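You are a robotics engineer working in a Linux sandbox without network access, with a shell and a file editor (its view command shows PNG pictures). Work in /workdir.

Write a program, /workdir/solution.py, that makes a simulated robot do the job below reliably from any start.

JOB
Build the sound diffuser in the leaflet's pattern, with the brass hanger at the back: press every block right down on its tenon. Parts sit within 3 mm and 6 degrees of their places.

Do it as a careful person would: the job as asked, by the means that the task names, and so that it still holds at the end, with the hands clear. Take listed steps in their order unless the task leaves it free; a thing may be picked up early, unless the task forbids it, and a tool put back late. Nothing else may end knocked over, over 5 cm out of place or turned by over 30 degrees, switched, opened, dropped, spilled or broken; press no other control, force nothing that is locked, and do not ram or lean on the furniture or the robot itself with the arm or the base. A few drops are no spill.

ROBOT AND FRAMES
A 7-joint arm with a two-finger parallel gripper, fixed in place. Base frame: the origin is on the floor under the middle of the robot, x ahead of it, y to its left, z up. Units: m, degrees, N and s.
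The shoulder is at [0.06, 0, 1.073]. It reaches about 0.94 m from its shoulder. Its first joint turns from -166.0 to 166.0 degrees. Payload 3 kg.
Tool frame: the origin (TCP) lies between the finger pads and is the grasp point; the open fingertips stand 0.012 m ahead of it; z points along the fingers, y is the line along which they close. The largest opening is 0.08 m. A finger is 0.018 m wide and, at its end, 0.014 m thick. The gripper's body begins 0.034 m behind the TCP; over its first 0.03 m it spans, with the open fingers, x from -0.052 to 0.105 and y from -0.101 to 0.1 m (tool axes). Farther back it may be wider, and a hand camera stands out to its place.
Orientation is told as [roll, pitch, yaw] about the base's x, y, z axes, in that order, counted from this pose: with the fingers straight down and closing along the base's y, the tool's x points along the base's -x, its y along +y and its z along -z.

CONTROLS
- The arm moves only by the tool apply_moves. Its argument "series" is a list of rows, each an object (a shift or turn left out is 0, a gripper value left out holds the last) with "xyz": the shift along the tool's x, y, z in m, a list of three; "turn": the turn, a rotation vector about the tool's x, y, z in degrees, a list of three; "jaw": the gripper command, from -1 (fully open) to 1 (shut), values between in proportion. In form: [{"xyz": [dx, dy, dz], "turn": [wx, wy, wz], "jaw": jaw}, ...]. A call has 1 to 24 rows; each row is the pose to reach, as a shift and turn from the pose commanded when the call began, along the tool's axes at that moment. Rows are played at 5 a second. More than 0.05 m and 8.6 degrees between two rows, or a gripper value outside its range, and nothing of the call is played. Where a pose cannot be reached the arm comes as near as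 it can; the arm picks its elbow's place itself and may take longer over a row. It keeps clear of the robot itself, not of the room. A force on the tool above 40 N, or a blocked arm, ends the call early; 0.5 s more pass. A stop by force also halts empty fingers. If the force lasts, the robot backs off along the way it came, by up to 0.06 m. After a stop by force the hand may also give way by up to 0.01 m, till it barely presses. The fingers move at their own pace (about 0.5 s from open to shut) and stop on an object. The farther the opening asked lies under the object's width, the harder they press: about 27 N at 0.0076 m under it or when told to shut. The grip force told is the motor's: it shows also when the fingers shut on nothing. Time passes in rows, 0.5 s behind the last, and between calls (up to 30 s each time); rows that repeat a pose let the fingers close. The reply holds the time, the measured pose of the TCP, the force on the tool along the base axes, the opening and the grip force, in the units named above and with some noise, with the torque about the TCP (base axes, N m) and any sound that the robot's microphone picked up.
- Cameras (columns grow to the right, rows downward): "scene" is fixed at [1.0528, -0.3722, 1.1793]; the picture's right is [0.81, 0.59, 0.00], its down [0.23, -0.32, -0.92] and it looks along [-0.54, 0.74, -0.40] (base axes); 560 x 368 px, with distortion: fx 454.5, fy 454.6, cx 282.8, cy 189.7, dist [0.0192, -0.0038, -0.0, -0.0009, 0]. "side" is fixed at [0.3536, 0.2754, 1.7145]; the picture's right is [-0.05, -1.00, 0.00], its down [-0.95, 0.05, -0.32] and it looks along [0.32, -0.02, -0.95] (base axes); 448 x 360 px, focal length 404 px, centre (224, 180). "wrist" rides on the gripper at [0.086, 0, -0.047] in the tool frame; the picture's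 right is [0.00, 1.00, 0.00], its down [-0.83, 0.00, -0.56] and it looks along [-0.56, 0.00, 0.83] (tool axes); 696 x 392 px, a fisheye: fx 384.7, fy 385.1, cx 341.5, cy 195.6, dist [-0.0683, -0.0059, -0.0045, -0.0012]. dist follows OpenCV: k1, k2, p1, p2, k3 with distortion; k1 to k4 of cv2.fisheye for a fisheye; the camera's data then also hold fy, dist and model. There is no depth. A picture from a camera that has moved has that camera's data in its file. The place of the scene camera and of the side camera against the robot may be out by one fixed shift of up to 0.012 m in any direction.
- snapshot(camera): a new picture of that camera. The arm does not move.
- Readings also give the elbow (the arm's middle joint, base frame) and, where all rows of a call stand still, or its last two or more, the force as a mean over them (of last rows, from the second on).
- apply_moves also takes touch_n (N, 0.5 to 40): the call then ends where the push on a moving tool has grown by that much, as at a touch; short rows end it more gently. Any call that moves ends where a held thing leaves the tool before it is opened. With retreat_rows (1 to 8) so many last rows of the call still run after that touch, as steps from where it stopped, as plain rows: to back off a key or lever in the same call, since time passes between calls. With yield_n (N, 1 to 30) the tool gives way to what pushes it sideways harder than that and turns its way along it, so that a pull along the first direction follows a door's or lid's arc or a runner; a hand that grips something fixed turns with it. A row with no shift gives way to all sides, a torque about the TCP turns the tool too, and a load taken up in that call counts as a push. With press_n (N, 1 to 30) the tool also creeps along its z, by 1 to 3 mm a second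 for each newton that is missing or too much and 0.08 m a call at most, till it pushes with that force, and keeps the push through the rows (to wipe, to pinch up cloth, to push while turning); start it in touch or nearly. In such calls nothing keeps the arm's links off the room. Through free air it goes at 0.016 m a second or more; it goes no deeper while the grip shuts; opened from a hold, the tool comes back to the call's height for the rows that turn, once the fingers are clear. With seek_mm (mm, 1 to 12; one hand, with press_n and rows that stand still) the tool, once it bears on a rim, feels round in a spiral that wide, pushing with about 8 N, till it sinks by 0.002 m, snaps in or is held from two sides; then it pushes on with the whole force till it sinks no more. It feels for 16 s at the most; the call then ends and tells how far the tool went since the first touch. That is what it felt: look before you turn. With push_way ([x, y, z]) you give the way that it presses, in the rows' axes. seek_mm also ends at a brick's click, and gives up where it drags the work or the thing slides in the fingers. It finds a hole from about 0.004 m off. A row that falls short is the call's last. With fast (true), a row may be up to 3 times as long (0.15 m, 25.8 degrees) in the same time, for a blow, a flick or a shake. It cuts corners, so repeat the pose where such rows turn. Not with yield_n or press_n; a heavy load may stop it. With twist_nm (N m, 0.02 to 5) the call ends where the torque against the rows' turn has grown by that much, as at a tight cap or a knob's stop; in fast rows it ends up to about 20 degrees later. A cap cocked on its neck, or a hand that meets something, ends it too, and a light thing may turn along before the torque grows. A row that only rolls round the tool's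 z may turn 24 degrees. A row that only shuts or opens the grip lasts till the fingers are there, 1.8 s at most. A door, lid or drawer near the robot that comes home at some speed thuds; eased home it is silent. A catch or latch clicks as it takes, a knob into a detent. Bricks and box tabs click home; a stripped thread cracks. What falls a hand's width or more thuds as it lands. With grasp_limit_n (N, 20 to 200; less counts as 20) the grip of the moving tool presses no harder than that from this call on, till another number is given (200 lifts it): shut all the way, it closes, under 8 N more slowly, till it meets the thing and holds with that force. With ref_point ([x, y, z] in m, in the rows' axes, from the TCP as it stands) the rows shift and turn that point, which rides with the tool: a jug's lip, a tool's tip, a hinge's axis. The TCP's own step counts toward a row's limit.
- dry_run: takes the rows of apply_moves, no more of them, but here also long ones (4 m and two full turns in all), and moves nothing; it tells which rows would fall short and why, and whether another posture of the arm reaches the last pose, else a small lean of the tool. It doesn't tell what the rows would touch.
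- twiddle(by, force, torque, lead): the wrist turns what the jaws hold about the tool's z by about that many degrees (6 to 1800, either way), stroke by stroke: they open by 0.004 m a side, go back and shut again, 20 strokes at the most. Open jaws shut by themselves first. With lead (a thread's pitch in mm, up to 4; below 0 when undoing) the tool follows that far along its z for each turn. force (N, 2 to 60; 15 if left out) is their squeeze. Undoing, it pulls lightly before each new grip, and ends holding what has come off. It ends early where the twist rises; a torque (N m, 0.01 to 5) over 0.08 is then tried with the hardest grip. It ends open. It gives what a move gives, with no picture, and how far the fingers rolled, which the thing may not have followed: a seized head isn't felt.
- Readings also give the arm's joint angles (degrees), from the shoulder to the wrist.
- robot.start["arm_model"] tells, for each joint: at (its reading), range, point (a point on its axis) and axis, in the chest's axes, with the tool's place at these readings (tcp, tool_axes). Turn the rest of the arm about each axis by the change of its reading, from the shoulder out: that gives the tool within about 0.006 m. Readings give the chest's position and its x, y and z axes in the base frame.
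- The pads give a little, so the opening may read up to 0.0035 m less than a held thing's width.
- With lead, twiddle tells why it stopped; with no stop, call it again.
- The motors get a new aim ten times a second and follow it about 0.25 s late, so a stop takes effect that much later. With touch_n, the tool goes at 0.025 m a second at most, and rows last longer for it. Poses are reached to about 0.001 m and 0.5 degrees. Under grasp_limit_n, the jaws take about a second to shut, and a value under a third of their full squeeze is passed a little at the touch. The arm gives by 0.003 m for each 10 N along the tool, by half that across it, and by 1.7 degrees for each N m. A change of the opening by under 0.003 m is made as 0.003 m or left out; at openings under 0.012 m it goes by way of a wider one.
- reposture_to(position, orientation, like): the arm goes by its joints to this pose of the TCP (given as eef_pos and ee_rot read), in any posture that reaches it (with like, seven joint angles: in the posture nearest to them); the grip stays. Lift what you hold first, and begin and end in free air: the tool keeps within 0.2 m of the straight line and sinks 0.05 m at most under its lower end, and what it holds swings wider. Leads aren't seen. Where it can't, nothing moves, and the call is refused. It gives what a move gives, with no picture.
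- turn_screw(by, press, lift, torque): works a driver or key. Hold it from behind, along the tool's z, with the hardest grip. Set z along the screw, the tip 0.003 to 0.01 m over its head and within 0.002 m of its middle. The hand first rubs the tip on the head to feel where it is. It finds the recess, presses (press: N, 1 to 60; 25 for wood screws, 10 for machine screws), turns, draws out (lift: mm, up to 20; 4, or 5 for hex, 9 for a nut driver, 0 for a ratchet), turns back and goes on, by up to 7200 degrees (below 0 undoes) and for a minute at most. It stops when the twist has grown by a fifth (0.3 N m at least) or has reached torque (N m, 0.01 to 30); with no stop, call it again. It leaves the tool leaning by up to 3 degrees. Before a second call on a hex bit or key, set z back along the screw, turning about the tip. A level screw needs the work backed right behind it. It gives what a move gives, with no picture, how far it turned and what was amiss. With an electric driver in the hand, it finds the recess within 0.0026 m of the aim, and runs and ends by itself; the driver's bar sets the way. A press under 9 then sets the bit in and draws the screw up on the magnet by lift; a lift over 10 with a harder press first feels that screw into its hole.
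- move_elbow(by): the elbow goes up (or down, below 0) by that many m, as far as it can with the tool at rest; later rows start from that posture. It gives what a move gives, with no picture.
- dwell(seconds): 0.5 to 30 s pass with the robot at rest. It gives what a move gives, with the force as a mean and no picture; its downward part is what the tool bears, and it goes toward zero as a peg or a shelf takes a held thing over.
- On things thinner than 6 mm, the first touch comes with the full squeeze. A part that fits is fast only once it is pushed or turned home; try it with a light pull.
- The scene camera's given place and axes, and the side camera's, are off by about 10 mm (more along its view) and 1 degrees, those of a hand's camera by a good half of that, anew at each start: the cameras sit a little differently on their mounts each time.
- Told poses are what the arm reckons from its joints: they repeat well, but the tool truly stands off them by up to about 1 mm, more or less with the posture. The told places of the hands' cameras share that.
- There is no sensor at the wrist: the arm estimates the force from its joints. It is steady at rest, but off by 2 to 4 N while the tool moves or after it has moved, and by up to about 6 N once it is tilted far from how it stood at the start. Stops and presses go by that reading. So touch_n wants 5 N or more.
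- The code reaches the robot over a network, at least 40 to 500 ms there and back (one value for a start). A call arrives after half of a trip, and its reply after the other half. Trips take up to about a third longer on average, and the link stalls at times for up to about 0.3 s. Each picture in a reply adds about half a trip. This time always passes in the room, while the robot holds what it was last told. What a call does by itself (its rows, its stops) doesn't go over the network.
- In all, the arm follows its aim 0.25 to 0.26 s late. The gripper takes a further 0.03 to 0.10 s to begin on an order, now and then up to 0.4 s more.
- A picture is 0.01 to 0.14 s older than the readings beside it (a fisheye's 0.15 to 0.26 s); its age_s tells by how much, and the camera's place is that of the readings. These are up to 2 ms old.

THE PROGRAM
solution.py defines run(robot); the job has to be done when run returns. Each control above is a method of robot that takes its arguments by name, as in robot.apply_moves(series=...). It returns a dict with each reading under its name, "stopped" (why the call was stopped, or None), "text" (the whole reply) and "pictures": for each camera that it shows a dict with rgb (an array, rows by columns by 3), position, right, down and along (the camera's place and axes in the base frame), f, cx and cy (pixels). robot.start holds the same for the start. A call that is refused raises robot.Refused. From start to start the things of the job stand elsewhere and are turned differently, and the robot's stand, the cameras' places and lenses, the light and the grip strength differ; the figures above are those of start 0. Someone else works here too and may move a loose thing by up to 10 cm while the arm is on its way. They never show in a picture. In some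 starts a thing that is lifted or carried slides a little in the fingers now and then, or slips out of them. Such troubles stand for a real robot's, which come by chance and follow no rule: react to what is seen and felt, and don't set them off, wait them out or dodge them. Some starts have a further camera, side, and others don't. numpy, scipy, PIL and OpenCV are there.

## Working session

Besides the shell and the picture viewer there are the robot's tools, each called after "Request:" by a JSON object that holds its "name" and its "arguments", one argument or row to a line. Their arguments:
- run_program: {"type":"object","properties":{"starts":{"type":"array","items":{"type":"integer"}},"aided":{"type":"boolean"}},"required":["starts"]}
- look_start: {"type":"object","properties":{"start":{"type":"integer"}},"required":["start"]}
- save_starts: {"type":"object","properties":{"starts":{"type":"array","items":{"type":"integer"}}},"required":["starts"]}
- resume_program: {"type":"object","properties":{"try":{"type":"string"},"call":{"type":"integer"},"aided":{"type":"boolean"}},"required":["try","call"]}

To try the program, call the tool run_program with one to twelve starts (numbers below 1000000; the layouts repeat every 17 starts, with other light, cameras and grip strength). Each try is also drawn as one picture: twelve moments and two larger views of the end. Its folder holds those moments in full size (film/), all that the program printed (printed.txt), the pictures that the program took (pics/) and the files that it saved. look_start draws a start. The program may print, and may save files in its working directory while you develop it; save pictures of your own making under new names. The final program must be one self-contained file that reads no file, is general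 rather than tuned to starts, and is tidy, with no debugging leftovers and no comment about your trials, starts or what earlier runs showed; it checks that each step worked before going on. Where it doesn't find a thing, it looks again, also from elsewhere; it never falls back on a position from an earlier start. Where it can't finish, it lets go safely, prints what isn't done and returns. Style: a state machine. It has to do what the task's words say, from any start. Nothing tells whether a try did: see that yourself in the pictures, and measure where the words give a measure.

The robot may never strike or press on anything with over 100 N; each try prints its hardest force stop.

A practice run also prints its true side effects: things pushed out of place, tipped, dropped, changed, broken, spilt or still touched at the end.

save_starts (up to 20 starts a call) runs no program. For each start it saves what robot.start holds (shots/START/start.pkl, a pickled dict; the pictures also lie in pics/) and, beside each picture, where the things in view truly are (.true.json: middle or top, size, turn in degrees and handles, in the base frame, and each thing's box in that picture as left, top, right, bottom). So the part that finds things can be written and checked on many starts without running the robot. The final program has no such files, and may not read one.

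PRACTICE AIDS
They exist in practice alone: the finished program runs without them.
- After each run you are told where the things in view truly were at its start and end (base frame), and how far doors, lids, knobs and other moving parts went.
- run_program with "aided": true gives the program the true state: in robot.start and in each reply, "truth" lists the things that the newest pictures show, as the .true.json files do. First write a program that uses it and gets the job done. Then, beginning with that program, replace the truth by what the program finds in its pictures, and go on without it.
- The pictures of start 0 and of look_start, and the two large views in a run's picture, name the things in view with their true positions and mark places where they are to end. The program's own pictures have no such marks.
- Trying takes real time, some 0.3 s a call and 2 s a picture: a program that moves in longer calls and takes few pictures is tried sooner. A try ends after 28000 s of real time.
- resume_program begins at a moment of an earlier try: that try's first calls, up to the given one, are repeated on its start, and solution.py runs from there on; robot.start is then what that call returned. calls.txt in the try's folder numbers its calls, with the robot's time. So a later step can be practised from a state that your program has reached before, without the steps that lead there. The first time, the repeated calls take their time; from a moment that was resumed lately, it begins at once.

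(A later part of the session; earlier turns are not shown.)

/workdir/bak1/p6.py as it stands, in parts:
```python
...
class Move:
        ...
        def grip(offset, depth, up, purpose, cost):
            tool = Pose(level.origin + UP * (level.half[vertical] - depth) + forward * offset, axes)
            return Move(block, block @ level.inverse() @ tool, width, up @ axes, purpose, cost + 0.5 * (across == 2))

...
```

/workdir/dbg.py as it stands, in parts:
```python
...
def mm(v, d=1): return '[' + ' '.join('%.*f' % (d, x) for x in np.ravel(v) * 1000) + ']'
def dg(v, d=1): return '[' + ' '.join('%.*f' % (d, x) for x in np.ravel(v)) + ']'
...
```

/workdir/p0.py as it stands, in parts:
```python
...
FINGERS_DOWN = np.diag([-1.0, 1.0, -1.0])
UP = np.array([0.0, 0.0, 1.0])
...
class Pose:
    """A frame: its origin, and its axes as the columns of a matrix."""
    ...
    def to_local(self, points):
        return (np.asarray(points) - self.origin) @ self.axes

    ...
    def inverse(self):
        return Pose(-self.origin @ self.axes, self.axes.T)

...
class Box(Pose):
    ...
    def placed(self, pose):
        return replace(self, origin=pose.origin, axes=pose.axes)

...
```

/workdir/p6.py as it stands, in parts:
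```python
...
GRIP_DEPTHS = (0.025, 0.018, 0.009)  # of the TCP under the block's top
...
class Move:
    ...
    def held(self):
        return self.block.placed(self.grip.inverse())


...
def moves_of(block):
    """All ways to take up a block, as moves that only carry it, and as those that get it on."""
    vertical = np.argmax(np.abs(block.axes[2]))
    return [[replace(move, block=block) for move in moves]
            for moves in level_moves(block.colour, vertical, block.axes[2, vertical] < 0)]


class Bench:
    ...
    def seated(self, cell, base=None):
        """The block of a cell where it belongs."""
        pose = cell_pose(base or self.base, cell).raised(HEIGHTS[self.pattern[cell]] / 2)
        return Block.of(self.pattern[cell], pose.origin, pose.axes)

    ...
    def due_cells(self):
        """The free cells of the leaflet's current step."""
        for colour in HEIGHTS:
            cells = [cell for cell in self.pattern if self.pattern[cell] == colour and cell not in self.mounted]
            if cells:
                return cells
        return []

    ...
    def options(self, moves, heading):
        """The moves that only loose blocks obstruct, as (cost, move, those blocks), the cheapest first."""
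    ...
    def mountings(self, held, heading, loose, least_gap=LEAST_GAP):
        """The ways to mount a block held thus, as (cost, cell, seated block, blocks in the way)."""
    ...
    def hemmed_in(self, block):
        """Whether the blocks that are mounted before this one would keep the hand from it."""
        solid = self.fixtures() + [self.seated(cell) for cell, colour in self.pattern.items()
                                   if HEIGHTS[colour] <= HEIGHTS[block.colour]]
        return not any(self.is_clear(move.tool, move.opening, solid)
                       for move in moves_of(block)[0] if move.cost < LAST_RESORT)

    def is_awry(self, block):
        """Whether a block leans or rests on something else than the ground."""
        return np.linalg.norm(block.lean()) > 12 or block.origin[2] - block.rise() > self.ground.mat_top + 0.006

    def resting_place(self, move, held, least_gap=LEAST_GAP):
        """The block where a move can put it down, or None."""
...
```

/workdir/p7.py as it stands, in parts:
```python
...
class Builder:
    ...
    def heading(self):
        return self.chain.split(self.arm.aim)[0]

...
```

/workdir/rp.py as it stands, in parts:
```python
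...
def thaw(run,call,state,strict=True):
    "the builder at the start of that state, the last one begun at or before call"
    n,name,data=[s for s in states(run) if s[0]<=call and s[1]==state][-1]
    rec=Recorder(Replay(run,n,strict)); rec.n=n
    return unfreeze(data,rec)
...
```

Request:
{"name": "run_program", "arguments": {
  "starts": [200,201,202,203,204,205,206,207,208,209,210,211]
}}

```text
start 200: the program ran to its end; ended at 1415 s after 659 calls; force stops 0; side effects: none; picture: runs/018_start200/film.png
truly, at the start (base frame, m): orange block middle [0.255, 0.629, 0.8], turned -49.0 degrees; teal block middle [0.544, 0.227, 0.775], turned -44.0 degrees; cream block middle [0.197, 0.46, 0.788], turned -48.0 degrees; black block middle [0.475, 0.284, 0.763], turned -16.0 degrees; black block middle [0.542, 0.115, 0.763], turned -47.0 degrees; cream block middle [0.142, 0.515, 0.788], turned -42.0 degrees; orange block middle [0.154, 0.645, 0.77], turned -161.0 degrees; teal block middle [0.542, 0.359, 0.77], turned -12.0 degrees; cream block middle [0.254, 0.517, 0.788], turned -45.0 degrees; black block middle [0.624, 0.203, 0.763], turned -17.0 degrees; teal block middle [0.087, 0.571, 0.775], turned -44.0 degrees; orange block middle [0.487, 0.17, 0.8], turned -48.0 degrees; teal block middle [0.314, 0.553, 0.77], turned 16.0 degrees; orange block middle [0.432, 0.226, 0.8], turned -47.0 degrees; black block middle [0.6, 0.284, 0.763], turned -42.0 degrees; cream block middle [0.199, 0.572, 0.788], turned -46.0 degrees
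truly, at the end (base frame, m): orange block middle [0.372, 0.502, 0.819], turned -45.0 degrees; teal block middle [0.44, 0.366, 0.794], turned -134.0 degrees; cream block middle [0.373, 0.298, 0.806], turned -135.0 degrees; black block middle [0.339, 0.332, 0.781], turned -45.0 degrees; black block middle [0.339, 0.468, 0.781], turned -45.0 degrees; cream block middle [0.373, 0.434, 0.806], turned -45.0 degrees; orange block middle [0.406, 0.4, 0.819], turned -45.0 degrees; teal block middle [0.406, 0.468, 0.794], turned -45.0 degrees; cream block middle [0.44, 0.434, 0.806], turned -45.0 degrees; black block middle [0.474, 0.4, 0.781], turned 45.0 degrees; teal block middle [0.271, 0.4, 0.794], turned 45.0 degrees; orange block middle [0.407, 0.332, 0.819], turned -45.0 degrees; teal block middle [0.373, 0.366, 0.794], turned -135.0 degrees; orange block middle [0.305, 0.366, 0.819], turned 45.0 degrees; black block middle [0.339, 0.4, 0.781], turned -45.0 degrees; cream block middle [0.305, 0.434, 0.806], turned -135.0 degrees
The diffuser is built: all 16 blocks are pressed home.
mounted 16 setbacks 2 plans 32 calls 659 real 1453

start 201: the program ran to its end; ended at 1226 s after 525 calls; force stops 0; side effects: none; picture: runs/018_start201/film.png
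truly, at the start (base frame, m): orange block middle [0.467, 0.487, 0.8], turned -49.0 degrees; teal block middle [0.756, 0.086, 0.775], turned -44.0 degrees; cream block middle [0.409, 0.319, 0.788], turned -48.0 degrees; black block middle [0.701, 0.141, 0.763], turned -43.0 degrees; black block middle [0.754, -0.026, 0.763], turned -47.0 degrees; cream block middle [0.354, 0.374, 0.788], turned -42.0 degrees; orange block middle [0.356, 0.486, 0.8], turned -46.0 degrees; teal block middle [0.757, 0.197, 0.775], turned -41.0 degrees; cream block middle [0.466, 0.375, 0.788], turned -45.0 degrees; black block middle [0.811, 0.03, 0.763], turned -49.0 degrees; teal block middle [0.299, 0.429, 0.775], turned -44.0 degrees; orange block middle [0.699, 0.029, 0.8], turned -48.0 degrees; teal block middle [0.523, 0.432, 0.775], turned -43.0 degrees; orange block middle [0.644, 0.084, 0.8], turned -47.0 degrees; black block middle [0.812, 0.142, 0.763], turned -42.0 degrees; cream block middle [0.411, 0.431, 0.788], turned -46.0 degrees
truly, at the end (base frame, m): orange block middle [0.583, 0.362, 0.819], turned -45.0 degrees; teal block middle [0.481, 0.26, 0.794], turned 45.0 degrees; cream block middle [0.515, 0.294, 0.806], turned -135.0 degrees; black block middle [0.549, 0.26, 0.781], turned -45.0 degrees; black block middle [0.549, 0.328, 0.781], turned -45.0 degrees; cream block middle [0.583, 0.158, 0.806], turned -45.0 degrees; orange block middle [0.515, 0.226, 0.819], turned -46.0 degrees; teal block middle [0.617, 0.328, 0.794], turned -135.0 degrees; cream block middle [0.583, 0.294, 0.806], turned 45.0 degrees; black block middle [0.685, 0.26, 0.781], turned -45.0 degrees; teal block middle [0.583, 0.226, 0.794], turned -45.0 degrees; orange block middle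 [0.617, 0.192, 0.819], turned -45.0 degrees; teal block middle [0.651, 0.226, 0.794], turned 135.0 degrees; orange block middle [0.617, 0.26, 0.819], turned -45.0 degrees; black block middle [0.549, 0.192, 0.781], turned 44.0 degrees; cream block middle [0.651, 0.294, 0.806], turned -45.0 degrees
The diffuser is built: all 16 blocks are pressed home.
mounted 16 setbacks 2 plans 24 calls 525 real 1375

start 202: the program ran to its end; ended at 1214 s after 506 calls; force stops 2, the hardest at 40 N; side effects: none; picture: runs/018_start202/film.png
truly, at the start (base frame, m): orange block middle [0.432, 0.523, 0.8], turned -49.0 degrees; teal block middle [0.721, 0.121, 0.775], turned -44.0 degrees; cream block middle [0.374, 0.354, 0.788], turned -48.0 degrees; black block middle [0.665, 0.176, 0.763], turned -43.0 degrees; black block middle [0.719, 0.009, 0.763], turned -47.0 degrees; cream block middle [0.319, 0.409, 0.788], turned -42.0 degrees; orange block middle [0.32, 0.521, 0.8], turned -46.0 degrees; teal block middle [0.722, 0.233, 0.775], turned -41.0 degrees; cream block middle [0.431, 0.411, 0.788], turned -45.0 degrees; black block middle [0.776, 0.066, 0.763], turned -49.0 degrees; teal block middle [0.234, 0.435, 0.77], turned -93.0 degrees; orange block middle [0.664, 0.064, 0.8], turned -48.0 degrees; teal block middle [0.487, 0.467, 0.775], turned -43.0 degrees; orange block middle [0.609, 0.12, 0.8], turned -47.0 degrees; black block middle [0.777, 0.177, 0.763], turned -42.0 degrees; cream block middle [0.375, 0.466, 0.788], turned -46.0 degrees
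truly, at the end (base frame, m): orange block middle [0.583, 0.293, 0.819], turned -45.0 degrees; teal block middle [0.447, 0.293, 0.794], turned -45.0 degrees; cream block middle [0.481, 0.327, 0.806], turned -45.0 degrees; black block middle [0.515, 0.225, 0.781], turned -46.0 degrees; black block middle [0.515, 0.361, 0.781], turned -45.0 degrees; cream block middle [0.549, 0.191, 0.806], turned -45.0 degrees; orange block middle [0.549, 0.395, 0.819], turned -45.0 degrees; teal block middle [0.583, 0.361, 0.794], turned -45.0 degrees; cream block middle [0.617, 0.327, 0.806], turned -45.0 degrees; black block middle [0.651, 0.293, 0.781], turned -45.0 degrees; teal block middle [0.549, 0.259, 0.794], turned -135.0 degrees; orange block middle [0.583, 0.225, 0.819], turned -45.0 degrees; teal block middle [0.617, 0.259, 0.794], turned 135.0 degrees; orange block middle [0.481, 0.259, 0.819], turned -45.0 degrees; black block middle [0.515, 0.293, 0.781], turned -46.0 degrees; cream block middle [0.549, 0.327, 0.806], turned 45.0 degrees
The diffuser is built: all 16 blocks are pressed home.
mounted 16 setbacks 1 plans 24 calls 506 real 1231

start 203: the program ran to its end; ended at 1170 s after 582 calls; force stops 1, the hardest at 40 N; side effects: none; picture: runs/018_start203/film.png
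truly, at the start (base frame, m): orange block middle [0.397, 0.558, 0.8], turned -49.0 degrees; teal block middle [0.685, 0.156, 0.775], turned -44.0 degrees; cream block middle [0.339, 0.39, 0.788], turned -48.0 degrees; black block middle [0.63, 0.211, 0.763], turned -43.0 degrees; black block middle [0.684, 0.045, 0.763], turned -47.0 degrees; cream block middle [0.284, 0.445, 0.788], turned -42.0 degrees; orange block middle [0.285, 0.556, 0.8], turned -46.0 degrees; teal block middle [0.687, 0.268, 0.775], turned -41.0 degrees; cream block middle [0.395, 0.446, 0.788], turned -45.0 degrees; black block middle [0.74, 0.101, 0.763], turned -49.0 degrees; teal block middle [0.217, 0.487, 0.77], turned 107.0 degrees; orange block middle [0.629, 0.1, 0.8], turned -48.0 degrees; teal block middle [0.452, 0.503, 0.775], turned -43.0 degrees; orange block middle [0.573, 0.155, 0.8], turned -47.0 degrees; black block middle [0.749, 0.218, 0.763], turned 173.0 degrees; cream block middle [0.34, 0.501, 0.788], turned -46.0 degrees
truly, at the end (base frame, m): orange block middle [0.446, 0.296, 0.819], turned -45.0 degrees; teal block middle [0.412, 0.329, 0.794], turned -135.0 degrees; cream block middle [0.513, 0.364, 0.806], turned -45.0 degrees; black block middle [0.479, 0.397, 0.781], turned 45.0 degrees; black block middle [0.48, 0.33, 0.781], turned -45.0 degrees; cream block middle [0.446, 0.363, 0.806], turned -135.0 degrees; orange block middle [0.547, 0.33, 0.819], turned -45.0 degrees; teal block middle [0.547, 0.398, 0.794], turned -45.0 degrees; cream block middle [0.514, 0.228, 0.806], turned -45.0 degrees; black block middle [0.615, 0.33, 0.781], turned 45.0 degrees; teal block middle [0.514, 0.296, 0.794], turned -45.0 degrees; orange block middle [0.548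, 0.262, 0.819], turned -45.0 degrees; teal block middle [0.581, 0.296, 0.794], turned 135.0 degrees; orange block middle [0.513, 0.431, 0.819], turned -45.0 degrees; black block middle [0.48, 0.262, 0.781], turned -135.0 degrees; cream block middle [0.581, 0.364, 0.806], turned -45.0 degrees
The diffuser is built: all 16 blocks are pressed home.
mounted 16 setbacks 2 plans 28 calls 582 real 1232

start 204: the program ran to its end; ended at 1048 s after 531 calls; force stops 1, the hardest at 40 N; side effects: none; picture: runs/018_start204/film.png
truly, at the start (base frame, m): orange block middle [0.538, 0.558, 0.8], turned -49.0 degrees; teal block middle [0.827, 0.156, 0.775], turned -44.0 degrees; cream block middle [0.48, 0.39, 0.788], turned -48.0 degrees; black block middle [0.771, 0.211, 0.763], turned -43.0 degrees; black block middle [0.825, 0.045, 0.763], turned -47.0 degrees; cream block middle [0.425, 0.445, 0.788], turned -42.0 degrees; orange block middle [0.426, 0.556, 0.8], turned -46.0 degrees; teal block middle [0.828, 0.268, 0.775], turned -41.0 degrees; cream block middle [0.537, 0.446, 0.788], turned -45.0 degrees; black block middle [0.882, 0.101, 0.763], turned -49.0 degrees; teal block middle [0.37, 0.5, 0.775], turned -44.0 degrees; orange block middle [0.77, 0.1, 0.8], turned -48.0 degrees; teal block middle [0.593, 0.503, 0.775], turned -43.0 degrees; orange block middle [0.715, 0.155, 0.8], turned -47.0 degrees; black block middle [0.883, 0.213, 0.763], turned -42.0 degrees; cream block middle [0.482, 0.501, 0.788], turned -46.0 degrees
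truly, at the end (base frame, m): orange block middle [0.587, 0.295, 0.819], turned -45.0 degrees; teal block middle [0.689, 0.397, 0.794], turned -45.0 degrees; cream block middle [0.587, 0.363, 0.806], turned -135.0 degrees; black block middle [0.621, 0.329, 0.781], turned -45.0 degrees; black block middle [0.621, 0.397, 0.781], turned -45.0 degrees; cream block middle [0.655, 0.228, 0.806], turned -135.0 degrees; orange block middle [0.689, 0.329, 0.819], turned -45.0 degrees; teal block middle [0.553, 0.329, 0.794], turned -45.0 degrees; cream block middle [0.723, 0.363, 0.806], turned -45.0 degrees; black block middle [0.621, 0.262, 0.781], turned -45.0 degrees; teal block middle [0.655, 0.296, 0.794], turned -45.0 degrees; orange block middle [0.655, 0.431, 0.819], turned -45.0 degrees; teal block middle [0.723, 0.296, 0.794], turned -45.0 degrees; orange block middle [0.689, 0.262, 0.819], turned -45.0 degrees; black block middle [0.757, 0.33, 0.781], turned 45.0 degrees; cream block middle [0.655, 0.363, 0.806], turned -45.0 degrees
The diffuser is built: all 16 blocks are pressed home.
mounted 16 setbacks 0 plans 25 calls 531 real 1214

start 205: the program ran to its end; ended at 1453 s after 654 calls; force stops 0; side effects: none; picture: runs/018_start205/film.png
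truly, at the start (base frame, m): orange block middle [0.494, 0.591, 0.77], turned 115.0 degrees; teal block middle [0.791, 0.192, 0.775], turned -44.0 degrees; cream block middle [0.445, 0.425, 0.788], turned -48.0 degrees; black block middle [0.736, 0.247, 0.763], turned -43.0 degrees; black block middle [0.764, 0.06, 0.763], turned 22.0 degrees; cream block middle [0.39, 0.48, 0.788], turned -42.0 degrees; orange block middle [0.391, 0.592, 0.8], turned -46.0 degrees; teal block middle [0.793, 0.303, 0.775], turned -41.0 degrees; cream block middle [0.501, 0.482, 0.788], turned -45.0 degrees; black block middle [0.846, 0.136, 0.763], turned -49.0 degrees; teal block middle [0.319, 0.51, 0.77], turned -129.0 degrees; orange block middle [0.735, 0.135, 0.8], turned -48.0 degrees; teal block middle [0.558, 0.538, 0.775], turned -43.0 degrees; orange block middle [0.68, 0.19, 0.8], turned -47.0 degrees; black block middle [0.848, 0.248, 0.763], turned -42.0 degrees; cream block middle [0.446, 0.523, 0.77], turned 94.0 degrees
truly, at the end (base frame, m): orange block middle [0.653, 0.365, 0.819], turned -45.0 degrees; teal block middle [0.518, 0.364, 0.794], turned -135.0 degrees; cream block middle [0.551, 0.398, 0.806], turned -134.0 degrees; black block middle [0.585, 0.432, 0.781], turned -44.0 degrees; black block middle [0.586, 0.365, 0.781], turned -45.0 degrees; cream block middle [0.687, 0.399, 0.806], turned -135.0 degrees; orange block middle [0.619, 0.467, 0.819], turned -44.0 degrees; teal block middle [0.653, 0.433, 0.794], turned -45.0 degrees; cream block middle [0.62, 0.263, 0.806], turned -45.0 degrees; black block middle [0.586, 0.297, 0.781], turned -135.0 degrees; teal block middle [0.62, 0.331, 0.794], turned -45.0 degrees; orange block middle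 [0.654, 0.297, 0.819], turned -135.0 degrees; teal block middle [0.688, 0.331, 0.794], turned -45.0 degrees; orange block middle [0.552, 0.33, 0.819], turned -44.0 degrees; black block middle [0.721, 0.365, 0.781], turned -44.0 degrees; cream block middle [0.619, 0.399, 0.806], turned -135.0 degrees
The diffuser is built: all 16 blocks are pressed home.
mounted 16 setbacks 1 plans 35 calls 654 real 1415

start 206: the program ran to its end; ended at 1172 s after 615 calls; force stops 0; side effects: none; picture: runs/018_start206/film.png
truly, at the start (base frame, m): orange block middle [0.479, 0.585, 0.77], turned -33.0 degrees; teal block middle [0.756, 0.156, 0.775], turned -44.0 degrees; cream block middle [0.409, 0.39, 0.788], turned -48.0 degrees; black block middle [0.684, 0.213, 0.763], turned -60.0 degrees; black block middle [0.754, 0.045, 0.763], turned -47.0 degrees; cream block middle [0.354, 0.445, 0.788], turned -42.0 degrees; orange block middle [0.36, 0.572, 0.77], turned 25.0 degrees; teal block middle [0.757, 0.268, 0.775], turned -41.0 degrees; cream block middle [0.466, 0.446, 0.788], turned -45.0 degrees; black block middle [0.82, 0.109, 0.763], turned -87.0 degrees; teal block middle [0.282, 0.474, 0.77], turned 68.0 degrees; orange block middle [0.699, 0.1, 0.8], turned -48.0 degrees; teal block middle [0.513, 0.493, 0.77], turned -148.0 degrees; orange block middle [0.644, 0.155, 0.8], turned -47.0 degrees; black block middle [0.812, 0.213, 0.763], turned -42.0 degrees; cream block middle [0.41, 0.482, 0.77], turned 54.0 degrees
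truly, at the end (base frame, m): orange block middle [0.479, 0.585, 0.77], turned -30.0 degrees; teal block middle [0.482, 0.329, 0.794], turned -45.0 degrees; cream block middle [0.435, 0.407, 0.77], turned -47.0 degrees; black block middle [0.55, 0.261, 0.781], turned -45.0 degrees; black block middle [0.55, 0.397, 0.781], turned -46.0 degrees; cream block middle [0.584, 0.227, 0.806], turned -45.0 degrees; orange block middle [0.36, 0.572, 0.77], turned 26.0 degrees; teal block middle [0.618, 0.397, 0.794], turned -45.0 degrees; cream block middle [0.516, 0.363, 0.806], turned -45.0 degrees; black block middle [0.686, 0.329, 0.781], turned -135.0 degrees; teal block middle [0.584, 0.295, 0.794], turned -45.0 degrees; orange block middle [0.7, 0.1, 0.8], turned -48.0 degrees; teal block middle [0.652, 0.295, 0.794], turned -45.0 degrees; orange block middle [0.166, 0.549, 0.792], turned -45.0 degrees; black block middle [0.55, 0.329, 0.781], turned -46.0 degrees; cream block middle [0.652, 0.363, 0.806], turned -135.0 degrees
Stopped, as no block of the next step can be found and taken up. Not mounted: orange at row 1, column 1; cream at row 2, column 2; orange at row 2, column 3; orange at row 3, column 4; orange at row 4, column 2.
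mounted 11 setbacks 8 plans 33 calls 615 real 1335

start 207: the program ran to its end; ended at 1127 s after 579 calls; force stops 0; side effects: none; picture: runs/018_start207/film.png
truly, at the start (base frame, m): orange block middle [0.538, 0.487, 0.8], turned -49.0 degrees; teal block middle [0.827, 0.086, 0.775], turned -44.0 degrees; cream block middle [0.48, 0.319, 0.788], turned -48.0 degrees; black block middle [0.771, 0.141, 0.763], turned -43.0 degrees; black block middle [0.815, -0.032, 0.763], turned 87.0 degrees; cream block middle [0.425, 0.374, 0.788], turned -42.0 degrees; orange block middle [0.416, 0.493, 0.77], turned 137.0 degrees; teal block middle [0.828, 0.197, 0.775], turned -41.0 degrees; cream block middle [0.537, 0.375, 0.788], turned -45.0 degrees; black block middle [0.89, 0.046, 0.763], turned -53.0 degrees; teal block middle [0.35, 0.398, 0.77], turned -36.0 degrees; orange block middle [0.77, 0.029, 0.8], turned -48.0 degrees; teal block middle [0.593, 0.432, 0.775], turned -43.0 degrees; orange block middle [0.715, 0.084, 0.8], turned -47.0 degrees; black block middle [0.883, 0.142, 0.763], turned -42.0 degrees; cream block middle [0.482, 0.431, 0.788], turned -46.0 degrees
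truly, at the end (base frame, m): orange block middle [0.588, 0.224, 0.819], turned -45.0 degrees; teal block middle [0.554, 0.258, 0.794], turned -135.0 degrees; cream block middle [0.588, 0.292, 0.806], turned -45.0 degrees; black block middle [0.622, 0.326, 0.781], turned -45.0 degrees; black block middle [0.622, 0.258, 0.781], turned 45.0 degrees; cream block middle [0.656, 0.157, 0.806], turned -45.0 degrees; orange block middle [0.69, 0.258, 0.819], turned -135.0 degrees; teal block middle [0.689, 0.326, 0.794], turned -45.0 degrees; cream block middle [0.723, 0.292, 0.806], turned -45.0 degrees; black block middle [0.622, 0.19, 0.781], turned -45.0 degrees; teal block middle [0.656, 0.224, 0.794], turned 45.0 degrees; orange block middle [0.655, 0.36, 0.819], turned -135.0 degrees; teal block middle [0.723, 0.225, 0.794], turned 135.0 degrees; orange block middle [0.69, 0.191, 0.819], turned -45.0 degrees; black block middle [0.757, 0.258, 0.781], turned 45.0 degrees; cream block middle [0.656, 0.292, 0.806], turned 45.0 degrees
The diffuser is built: all 16 blocks are pressed home.
mounted 16 setbacks 0 plans 29 calls 579 real 1258

start 208: the program ran to its end; ended at 1169 s after 616 calls; force stops 3, the hardest at 40 N; side effects: none; picture: runs/018_start208/film.png
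truly, at the start (base frame, m): orange block middle [0.361, 0.523, 0.8], turned -49.0 degrees; teal block middle [0.65, 0.121, 0.775], turned -44.0 degrees; cream block middle [0.303, 0.354, 0.788], turned -48.0 degrees; black block middle [0.612, 0.182, 0.763], turned 142.0 degrees; black block middle [0.648, 0.009, 0.763], turned -47.0 degrees; cream block middle [0.248, 0.409, 0.788], turned -42.0 degrees; orange block middle [0.25, 0.521, 0.8], turned -46.0 degrees; teal block middle [0.651, 0.233, 0.775], turned -41.0 degrees; cream block middle [0.36, 0.411, 0.788], turned -45.0 degrees; black block middle [0.705, 0.066, 0.763], turned -49.0 degrees; teal block middle [0.182, 0.443, 0.77], turned -69.0 degrees; orange block middle [0.593, 0.064, 0.8], turned -48.0 degrees; teal block middle [0.462, 0.485, 0.77], turned 99.0 degrees; orange block middle [0.538, 0.119, 0.8], turned -47.0 degrees; black block middle [0.706, 0.177, 0.763], turned -42.0 degrees; cream block middle [0.296, 0.455, 0.77], turned 129.0 degrees
truly, at the end (base frame, m): orange block middle [0.511, 0.226, 0.819], turned -45.0 degrees; teal block middle [0.376, 0.294, 0.794], turned -45.0 degrees; cream block middle [0.477, 0.328, 0.806], turned -135.0 degrees; black block middle [0.443, 0.226, 0.781], turned -45.0 degrees; black block middle [0.579, 0.294, 0.781], turned -135.0 degrees; cream block middle [0.41, 0.328, 0.806], turned -45.0 degrees; orange block middle [0.41, 0.26, 0.819], turned -135.0 degrees; teal block middle [0.511, 0.362, 0.794], turned -45.0 degrees; cream block middle [0.477, 0.192, 0.806], turned -45.0 degrees; black block middle [0.444, 0.362, 0.781], turned -45.0 degrees; teal block middle [0.545, 0.26, 0.794], turned 45.0 degrees; orange block middle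 [0.511, 0.294, 0.819], turned -45.0 degrees; teal block middle [0.477, 0.26, 0.794], turned 135.0 degrees; orange block middle [0.478, 0.396, 0.819], turned -45.0 degrees; black block middle [0.444, 0.294, 0.781], turned -45.0 degrees; cream block middle [0.545, 0.328, 0.806], turned 45.0 degrees
The diffuser is built: all 16 blocks are pressed home.
mounted 16 setbacks 3 plans 31 calls 616 real 1344

start 209: the program ran to its end; ended at 1411 s after 628 calls; force stops 0; side effects: none; picture: runs/018_start209/film.png
truly, at the start (base frame, m): orange block middle [0.503, 0.593, 0.8], turned -49.0 degrees; teal block middle [0.779, 0.201, 0.77], turned -41.0 degrees; cream block middle [0.445, 0.425, 0.788], turned -48.0 degrees; black block middle [0.733, 0.268, 0.763], turned -75.0 degrees; black block middle [0.79, 0.08, 0.763], turned -47.0 degrees; cream block middle [0.39, 0.48, 0.788], turned -42.0 degrees; orange block middle [0.391, 0.592, 0.8], turned -46.0 degrees; teal block middle [0.822, 0.35, 0.77], turned 55.0 degrees; cream block middle [0.501, 0.482, 0.788], turned -45.0 degrees; black block middle [0.846, 0.136, 0.763], turned -49.0 degrees; teal block middle [0.334, 0.535, 0.775], turned -44.0 degrees; orange block middle [0.735, 0.135, 0.8], turned -48.0 degrees; teal block middle [0.583, 0.549, 0.77], turned -155.0 degrees; orange block middle [0.68, 0.19, 0.8], turned -47.0 degrees; black block middle [0.848, 0.231, 0.763], turned 34.0 degrees; cream block middle [0.446, 0.537, 0.788], turned -46.0 degrees
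truly, at the end (base frame, m): orange block middle [0.62, 0.465, 0.819], turned -45.0 degrees; teal block middle [0.654, 0.431, 0.794], turned 135.0 degrees; cream block middle [0.552, 0.397, 0.806], turned -45.0 degrees; black block middle [0.586, 0.296, 0.781], turned -45.0 degrees; black block middle [0.586, 0.363, 0.781], turned -135.0 degrees; cream block middle [0.62, 0.262, 0.806], turned -45.0 degrees; orange block middle [0.654, 0.296, 0.819], turned -45.0 degrees; teal block middle [0.688, 0.33, 0.794], turned 135.0 degrees; cream block middle [0.62, 0.397, 0.806], turned 45.0 degrees; black block middle [0.586, 0.431, 0.781], turned 45.0 degrees; teal block middle [0.518, 0.363, 0.794], turned -45.0 degrees; orange block middle [0.552, 0.33, 0.819], turned -45.0 degrees; teal block middle [0.62, 0.33, 0.794], turned 135.0 degrees; orange block middle [0.654, 0.363, 0.819], turned -45.0 degrees; black block middle [0.721, 0.363, 0.781], turned 45.0 degrees; cream block middle [0.688, 0.397, 0.806], turned -45.0 degrees
The diffuser is built: all 16 blocks are pressed home.
mounted 16 setbacks 2 plans 31 calls 628 real 1428

start 210: the program ran to its end; ended at 1035 s after 528 calls; force stops 0; side effects: none; picture: runs/018_start210/film.png
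truly, at the start (base frame, m): orange block middle [0.467, 0.487, 0.8], turned -49.0 degrees; teal block middle [0.756, 0.086, 0.775], turned -44.0 degrees; cream block middle [0.409, 0.319, 0.788], turned -48.0 degrees; black block middle [0.701, 0.141, 0.763], turned -43.0 degrees; black block middle [0.754, -0.026, 0.763], turned -47.0 degrees; cream block middle [0.354, 0.374, 0.788], turned -42.0 degrees; orange block middle [0.356, 0.486, 0.8], turned -46.0 degrees; teal block middle [0.756, 0.224, 0.77], turned -1.0 degrees; cream block middle [0.466, 0.375, 0.788], turned -45.0 degrees; black block middle [0.811, 0.03, 0.763], turned -49.0 degrees; teal block middle [0.299, 0.429, 0.775], turned -44.0 degrees; orange block middle [0.699, 0.029, 0.8], turned -48.0 degrees; teal block middle [0.523, 0.432, 0.775], turned -43.0 degrees; orange block middle [0.644, 0.084, 0.8], turned -47.0 degrees; black block middle [0.812, 0.142, 0.763], turned -42.0 degrees; cream block middle [0.402, 0.425, 0.77], turned 30.0 degrees
truly, at the end (base frame, m): orange block middle [0.516, 0.225, 0.819], turned -45.0 degrees; teal block middle [0.482, 0.258, 0.794], turned -45.0 degrees; cream block middle [0.652, 0.293, 0.806], turned -45.0 degrees; black block middle [0.55, 0.259, 0.781], turned -45.0 degrees; black block middle [0.55, 0.327, 0.781], turned -45.0 degrees; cream block middle [0.584, 0.157, 0.806], turned -45.0 degrees; orange block middle [0.583, 0.361, 0.819], turned -45.0 degrees; teal block middle [0.584, 0.225, 0.794], turned -45.0 degrees; cream block middle [0.516, 0.292, 0.806], turned -45.0 degrees; black block middle [0.55, 0.191, 0.781], turned -45.0 degrees; teal block middle [0.652, 0.225, 0.794], turned -135.0 degrees; orange block middle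 [0.618, 0.191, 0.819], turned -45.0 degrees; teal block middle [0.618, 0.327, 0.794], turned -45.0 degrees; orange block middle [0.618, 0.259, 0.819], turned -44.0 degrees; black block middle [0.686, 0.259, 0.781], turned -45.0 degrees; cream block middle [0.584, 0.293, 0.806], turned -135.0 degrees
The diffuser is built: all 16 blocks are pressed home.
mounted 16 setbacks 1 plans 25 calls 528 real 1179

start 211: the program ran to its end; ended at 1026 s after 470 calls; force stops 0; side effects: none; picture: runs/018_start211/film.png
truly, at the start (base frame, m): orange block middle [0.432, 0.523, 0.8], turned -49.0 degrees; teal block middle [0.721, 0.121, 0.775], turned -44.0 degrees; cream block middle [0.374, 0.354, 0.788], turned -48.0 degrees; black block middle [0.665, 0.176, 0.763], turned -43.0 degrees; black block middle [0.719, 0.009, 0.763], turned -47.0 degrees; cream block middle [0.319, 0.409, 0.788], turned -42.0 degrees; orange block middle [0.352, 0.548, 0.77], turned -86.0 degrees; teal block middle [0.774, 0.294, 0.767], turned 45.0 degrees; cream block middle [0.431, 0.411, 0.788], turned -45.0 degrees; black block middle [0.776, 0.066, 0.763], turned -49.0 degrees; teal block middle [0.264, 0.465, 0.775], turned -44.0 degrees; orange block middle [0.664, 0.064, 0.8], turned -48.0 degrees; teal block middle [0.487, 0.467, 0.775], turned -43.0 degrees; orange block middle [0.609, 0.119, 0.8], turned -47.0 degrees; black block middle [0.777, 0.177, 0.763], turned -42.0 degrees; cream block middle [0.376, 0.466, 0.788], turned -46.0 degrees
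truly, at the end (base frame, m): orange block middle [0.548, 0.396, 0.819], turned -46.0 degrees; teal block middle [0.447, 0.294, 0.794], turned -44.0 degrees; cream block middle [0.48, 0.328, 0.806], turned -134.0 degrees; black block middle [0.515, 0.226, 0.781], turned -134.0 degrees; black block middle [0.514, 0.362, 0.781], turned -45.0 degrees; cream block middle [0.549, 0.192, 0.806], turned -45.0 degrees; orange block middle [0.582, 0.294, 0.819], turned 46.0 degrees; teal block middle [0.617, 0.261, 0.794], turned 135.0 degrees; cream block middle [0.548, 0.328, 0.806], turned 45.0 degrees; black block middle [0.65, 0.295, 0.781], turned -44.0 degrees; teal block middle [0.582, 0.362, 0.794], turned -135.0 degrees; orange block middle [0.481, 0.26, 0.819], turned -44.0 degrees; teal block middle [0.549, 0.26, 0.794], turned -44.0 degrees; orange block middle [0.583, 0.227, 0.819], turned -45.0 degrees; black block middle [0.515, 0.294, 0.781], turned -45.0 degrees; cream block middle [0.616, 0.329, 0.806], turned -44.0 degrees
The diffuser is built: all 16 blocks are pressed home.
mounted 16 setbacks 0 plans 22 calls 470 real 1118
```

```bash
cd /workdir && python3 rep.py 018 0; tail -45 runs/018_start206/log.txt | cut -c1-260
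```

```text
== 018_start200 cam [3.6 -5.4 4.8] [-0.2 0.3 0.0] cast [0.27 -0.46
  B B-11 ! B-11 pa:t_12 B pa:t-11 pa:o-11 B12 T pa:c T pr:t_-25 ! pr:t_-24 T pa:o pa:c pr:t_ pr:t_-35 T C C C C12 O O O pr:o_44 O
  ins stops 1 of 16 seeks 1 2nd press 0 snaps 16 heard []
== 018_start201 cam [1.1 5.4 -0.9] [0.4 0.3 -0.4] cast [0.25 -0.43
  B B-12 pa:t B ! pa:o B ! B pa:t24 B T T pa:o T-11 pa:o T C C C C O O O O
  ins stops 4 of 16 seeks 4 2nd press 0 snaps 16 heard []
== 018_start202 cam [-2.6 1.9 1.7] [0.0 -0.3 -0.3] cast [0.26 -0.4
  B B-12 pa:t B pa:o B T T12 pa:o T-11 pr:t_ ! pa:c pr:t_-25 T C C C C O O O O
  ins stops 3 of 16 seeks 3 2nd press 0 snaps 16 heard []
== 018_start203 cam [-1.0 1.1 -0.2] [-0.3 0.1 0.0] cast [0.24 -0.4
  B ! pa:o B B pa:t B pa:o B-11 T T pa:o T-11 pa:o ! pr:t_54 T C C C C O O O pr:o_ pr:o_35 O
  ins stops 3 of 16 seeks 3 2nd press 0 snaps 16 heard []
== 018_start204 cam [-0.3 -3.1 -1.7] [0.3 0.1 0.4] cast [0.23 -0.3
  pa:o B pa:o pa:t-12 B pa:t pr:b-25 B pr:b-25 B T T pa:o T pa:o T C C C C O O O O
  ins stops 0 of 16 seeks 0 2nd press 1 snaps 16 heard []
== 018_start205 cam [-2.0 -5.2 6.5] [-0.2 0.0 0.5] cast [0.25 -0.4
  B-12 pa:t pa:o B pa:t11 B-12 pa:o pa:o B-12 T T11 pa:c T pa:c pr:t_ pr:t_44 T C C C pr:c_ pr:c_35 C O O O pr:o_ pr:o_45 O ! O
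  ins stops 3 of 16 seeks 3 2nd press 0 snaps 16 heard []
== 018_start206 cam [2.4 1.9 1.1] [0.2 0.3 -0.3] cast [0.16 -0.30 
  B-12 pa:t B pa:o ! pa:o B pa:t25 ! B ! B T ! T T12 pr:t_11 pr:t_-35 T pr:t_8 pr:t_-34 ! pr:t_-34 T C C ! C pr:c_ pr:c_35 C ! C !
  ins stops 3 of 11 seeks 3 2nd press 0 snaps 11 heard []
== 018_start207 cam [-2.3 0.0 -13.1] [0.3 -0.1 0.5] cast [0.22 -0.
  pa:o B pa:o pa:t B pa:t pr:b-25 B pr:b-25 B T T pa:o T-11 pr:t_11 pr:t_44 T C C C C O O O pr:o_45 O
  ins stops 1 of 16 seeks 1 2nd press 1 snaps 16 heard []
== 018_start208 cam [4.7 -0.4 0.0] [-0.0 -0.6 -0.2] cast [0.25 -0.
  B ! B B-11 pa:t ! pa:t B pa:o B-11 T T12 pa:c pr:t_-25 T pa:c pr:t_25 pr:t_45 ! T C C C11 pr:c_35 pr:c_35 C O O O12 O
  ins stops 2 of 16 seeks 1 2nd press 0 snaps 16 heard []
== 018_start209 cam [-0.1 -6.7 7.9] [-0.2 -0.5 -0.2] cast [0.28 -0
  B-11 pa:o B pa:o B-12 pa:t_ B-12 pa:o T9 pr:t_-24 T pr:t_-25 pr:t_-25 T pa:o pr:t_ ! pr:t_11 pr:t_-35 T C ! C C C C O O O O
  ins stops 4 of 16 seeks 4 2nd press 1 snaps 16 heard []
== 018_start210 cam [-2.3 -2.3 5.0] [0.4 0.4 0.4] cast [0.29 -0.46
  B B ! B-12 B-12 pa:o B T11 pa:o T11 pa:o T8 pr:t_ pr:t_45 T C C C pr:c_35 C O O O O
  ins stops 1 of 16 seeks 1 2nd press 1 snaps 16 heard []
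== 018_start211 cam [7.1 -2.2 -2.9] [-0.1 -0.1 0.3] cast [0.19 -0.
  B B B-11 pa:o B T12 T11 pr:t_-28 T pa:o T C C C C O O O pr:o_-34 O
  ins stops 3 of 16 seeks 3 2nd press 0 snaps 16 heard []
    base d[-1.2 0.2] yaw-0.01 sup0.87
     call 501 apply_moves {'touch_n': 12} z0.8221 F [-2.8 -0.3 6.2] w0.0448 
INSERT>PRESS #502 13s q[0 123 0 30] 
     call 507 apply_moves {'touch_n': 22} z0.8584 F [-2.6 -2.1 1.5] w0.0000 stopped in row 17: touch heard: snap
PRESS>PLAN #508 7s q[1 123 -1 38] 
PLAN>APPROACH #508 1s q[1 123 -1 38] PREPARE cream_ [-230 -15 5] h51 p0 cost2.4
APPROACH>GRASP #511 3s q[10 113 -6 44] 
GRASP>CARRY #515 5s q[8 110 -10 31] 
    hand [19.3 0.6 -2.9] d[0.3 0.6 -0.2] rot[0.4 -0.3 -0.2] ev0.70
CARRY>SET_DOWN #519 11s q[12 76 -14 51] to None [430 -110 -4]
    hand [19.2 0.5 -3.1] d[-0.1 -0.1 -0.2] rot[0.1 -0.1 -0.0] ev0.50
     call 523 apply_moves {'touch_n': 6} z0.7597 F [0.5 -0.1 0.4] w0.0448 stopped in row 6: touch
SET_DOWN>PLAN #525 8s q[14 78 -13 58] 
PLAN>APPROACH #525 1s q[14 78 -13 58] PREPARE cream_ [430 -110 -4] h135 p35 cost1.2
APPROACH>GRASP #528 3s q[-9 105 -50 26] 
GRASP>CARRY #532 5s q[-13 92 -54 19] 
    hand [15.2 0.4 16.7] d[-0.0 0.4 -0.9] rot[0.4 -2.0 0.2] ev0.44
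CARRY>SET_DOWN #536 15s q[16 99 79 32] to None [400 -120 14]
    hand [16.0 0.5 16.9] d[0.7 0.0 0.2] rot[-0.2 1.8 0.1] ev0.76
     call 540 apply_moves {'touch_n': 6} z0.8035 F [-2.8 0.3 0.8] w0.0448 stopped in row 5: touch
SET_DOWN>PLAN #542 9s q[17 103 76 35] 
PLAN>APPROACH #542 1s q[17 103 76 35] MOUNT cream [400 -120 14] h45 p0 cost0.0
APPROACH>GRASP #545 3s q[-15 84 13 54] 
GRASP>CARRY #549 5s q[-12 82 14 47] 
    hand [0.3 0.6 13.4] d[0.2 0.6 -1.3] rot[0.1 -0.1 0.3] ev0.71
     call 552 apply_moves {} z0.8928 F [-1.4 0.9 0.8] w0.0000 stopped in row 17: the held thing left the tool; the commanded pose is now the measured one
    SETBACK 7 at line carry1792
CARRY>SEARCH #553 7s q[-24 72 19 66] 
SEARCH>PLAN #564 18s q[3 72 -4 68] lacking [] o[245 -80 35] o_?[-329 12 5] o_[-255 105 5] o[-450 -141 27] c_[-160 -51 5] c[209 81 22]
PLAN>APPROACH #564 1s q[3 72 -4 68] MOUNT cream [209 81 22] h79 p0 cost0.0
APPROACH>GRASP #567 6s q[1 65 -1 63] 
GRASP>CARRY #571 6s q[-1 65 0 56] 
    hand [0.1 0.6 14.0] d[0.2 0.6 -1.3] rot[0.0 0.1 0.3] ev0.75
CARRY>INSERT #574 6s q[13 91 -9 54] to (0, 2) [24 72 40]
    hand [0.0 0.6 13.9] d[-0.0 -0.1 -0.1] rot[0.0 -0.1 0.0] ev0.72
    base d[0.3 -1.1] yaw0.03 sup0.82
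     call 578 apply_moves {'touch_n': 12} z0.8223 F [1.2 0.6 4.2] w0.0448 
INSERT>PRESS #579 14s q[10 92 -10 45] 
     call 584 apply_moves {'touch_n': 22} z0.8584 F [-2.1 -0.1 3.0] w0.0000 stopped in row 21: touch heard: snap
PRESS>PLAN #585 8s q[12 92 -9 51] 
    SETBACK 8 at line plan1716
PLAN>SEARCH #585 0s q[12 92 -9 51] 
SEARCH>PLAN #614 36s q[20 114 -8 54] lacking [] o[244 -79 35] o_?[-329 14 5] o_[-255 107 5] o[-450 -140 27] c_[-160 -50 5]
PLAN>GIVE_UP #614 0s q[20 114 -8 54] 
GIVE_UP>DONE #615 1s q[20 111 -6 60] 
```

View /workdir/runs/018_start206/film.png

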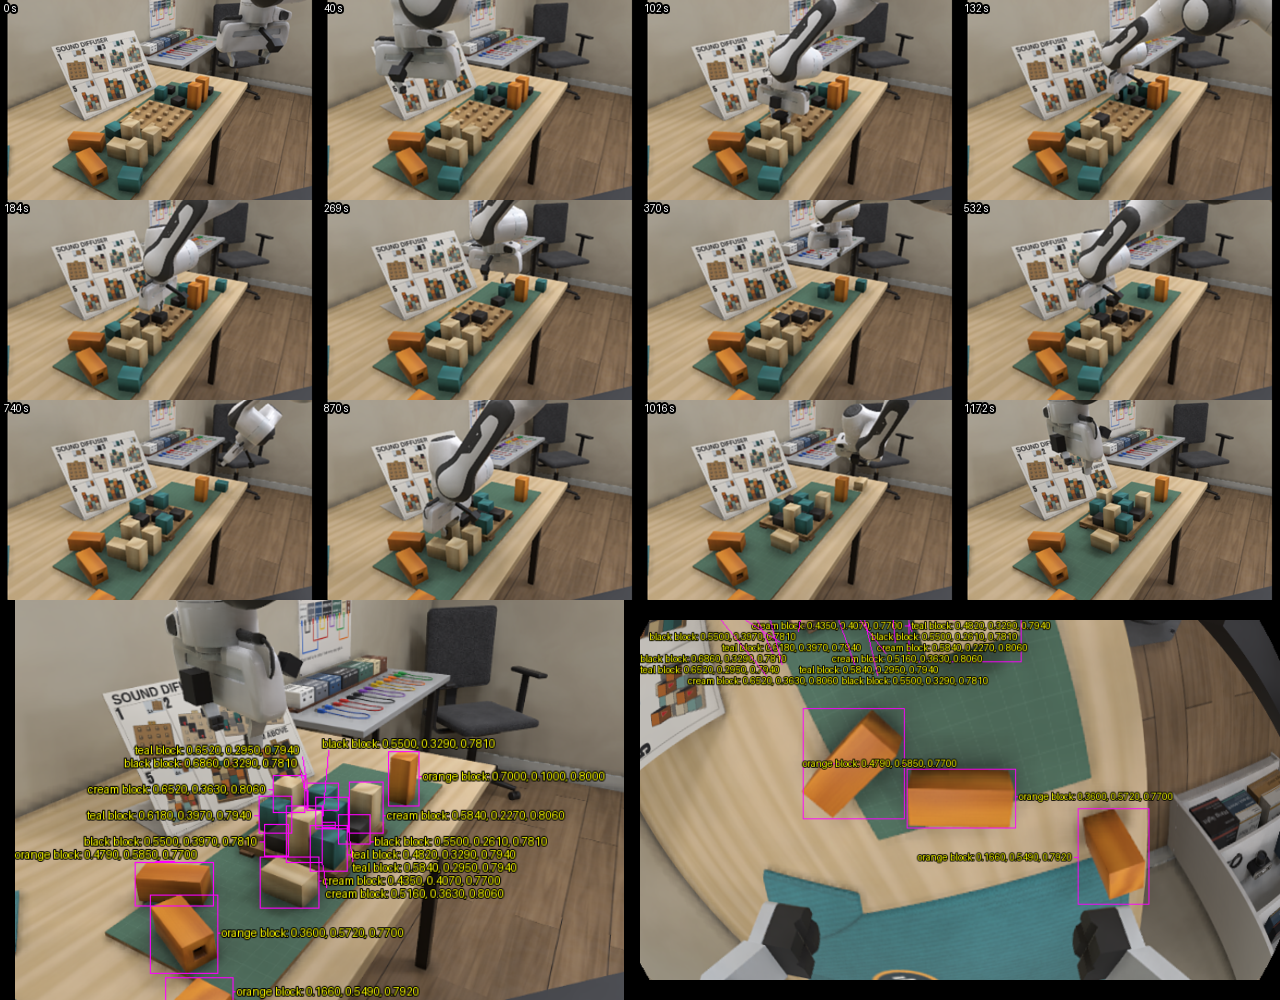

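```bash
cd /workdir && export OMP_NUM_THREADS=1 && cat > /tmp/a.py <<'E'
exec(open('/workdir/rp.py').read())
b=thaw('018_start206',614,'plan'); B=b.bench
for x in B.loose: print(x.colour, mm(B.base.to_local(x.origin),0), dg(B.base.axes.T@x.axes[:,2],2), x.ends_known, x.setbacks, B.is_awry(x), B.hemmed_in(x))
print(B.mounted, B.due_cells())
c=[x for x in B.loose if x.colour=='cream'][0]
carry,use=moves_of(c)
o=B.options(carry+use,b.heading()); print(len(carry),len(use),len(o))
for cost,m,bl in o[:25]:
    print('%.2f'%cost,m.purpose.name,mm(m.grip.origin,0),dg(m.up,2),[x.colour for x in bl], bool(B.resting_place(m,m.held())))
due=B.seated(B.due_cells()[0]); held = due.placed(Pose(UP * (due.half[2] - GRIP_DEPTHS[-1]), FINGERS_DOWN).inverse())
print([(c,cell,bl) for c,cell,_,bl in B.mountings(held,b.heading(),B.loose)])
E
python3 /tmp/a.py
```

```text
orange [244 -79 35] [-0.00 0.00 1.00] True 0 False False
orange [-329 14 5] [-0.36 -0.93 0.00] False 0 False False
orange [-255 107 5] [0.40 -0.92 -0.00] True 0 False False
orange [-450 -140 27] [0.00 0.00 1.00] True 0 False False
cream [-160 -50 5] [-0.04 -1.00 -0.00] True 0 False True
[(1, 0), (2, 1), (3, 2), (0, 3), (0, 1), (3, 0), (1, 3), (2, 2), (2, 0), (3, 3), (0, 2)] [(1, 1)]
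94 21 0
[(np.float64(0.04009505770150227), (1, 1), []), (np.float64(0.15006645234373464), (1, 1), []), (np.float64(0.2600664523437317), (1, 1), []), (np.float64(0.3199335476562625), (1, 1), [])]
```

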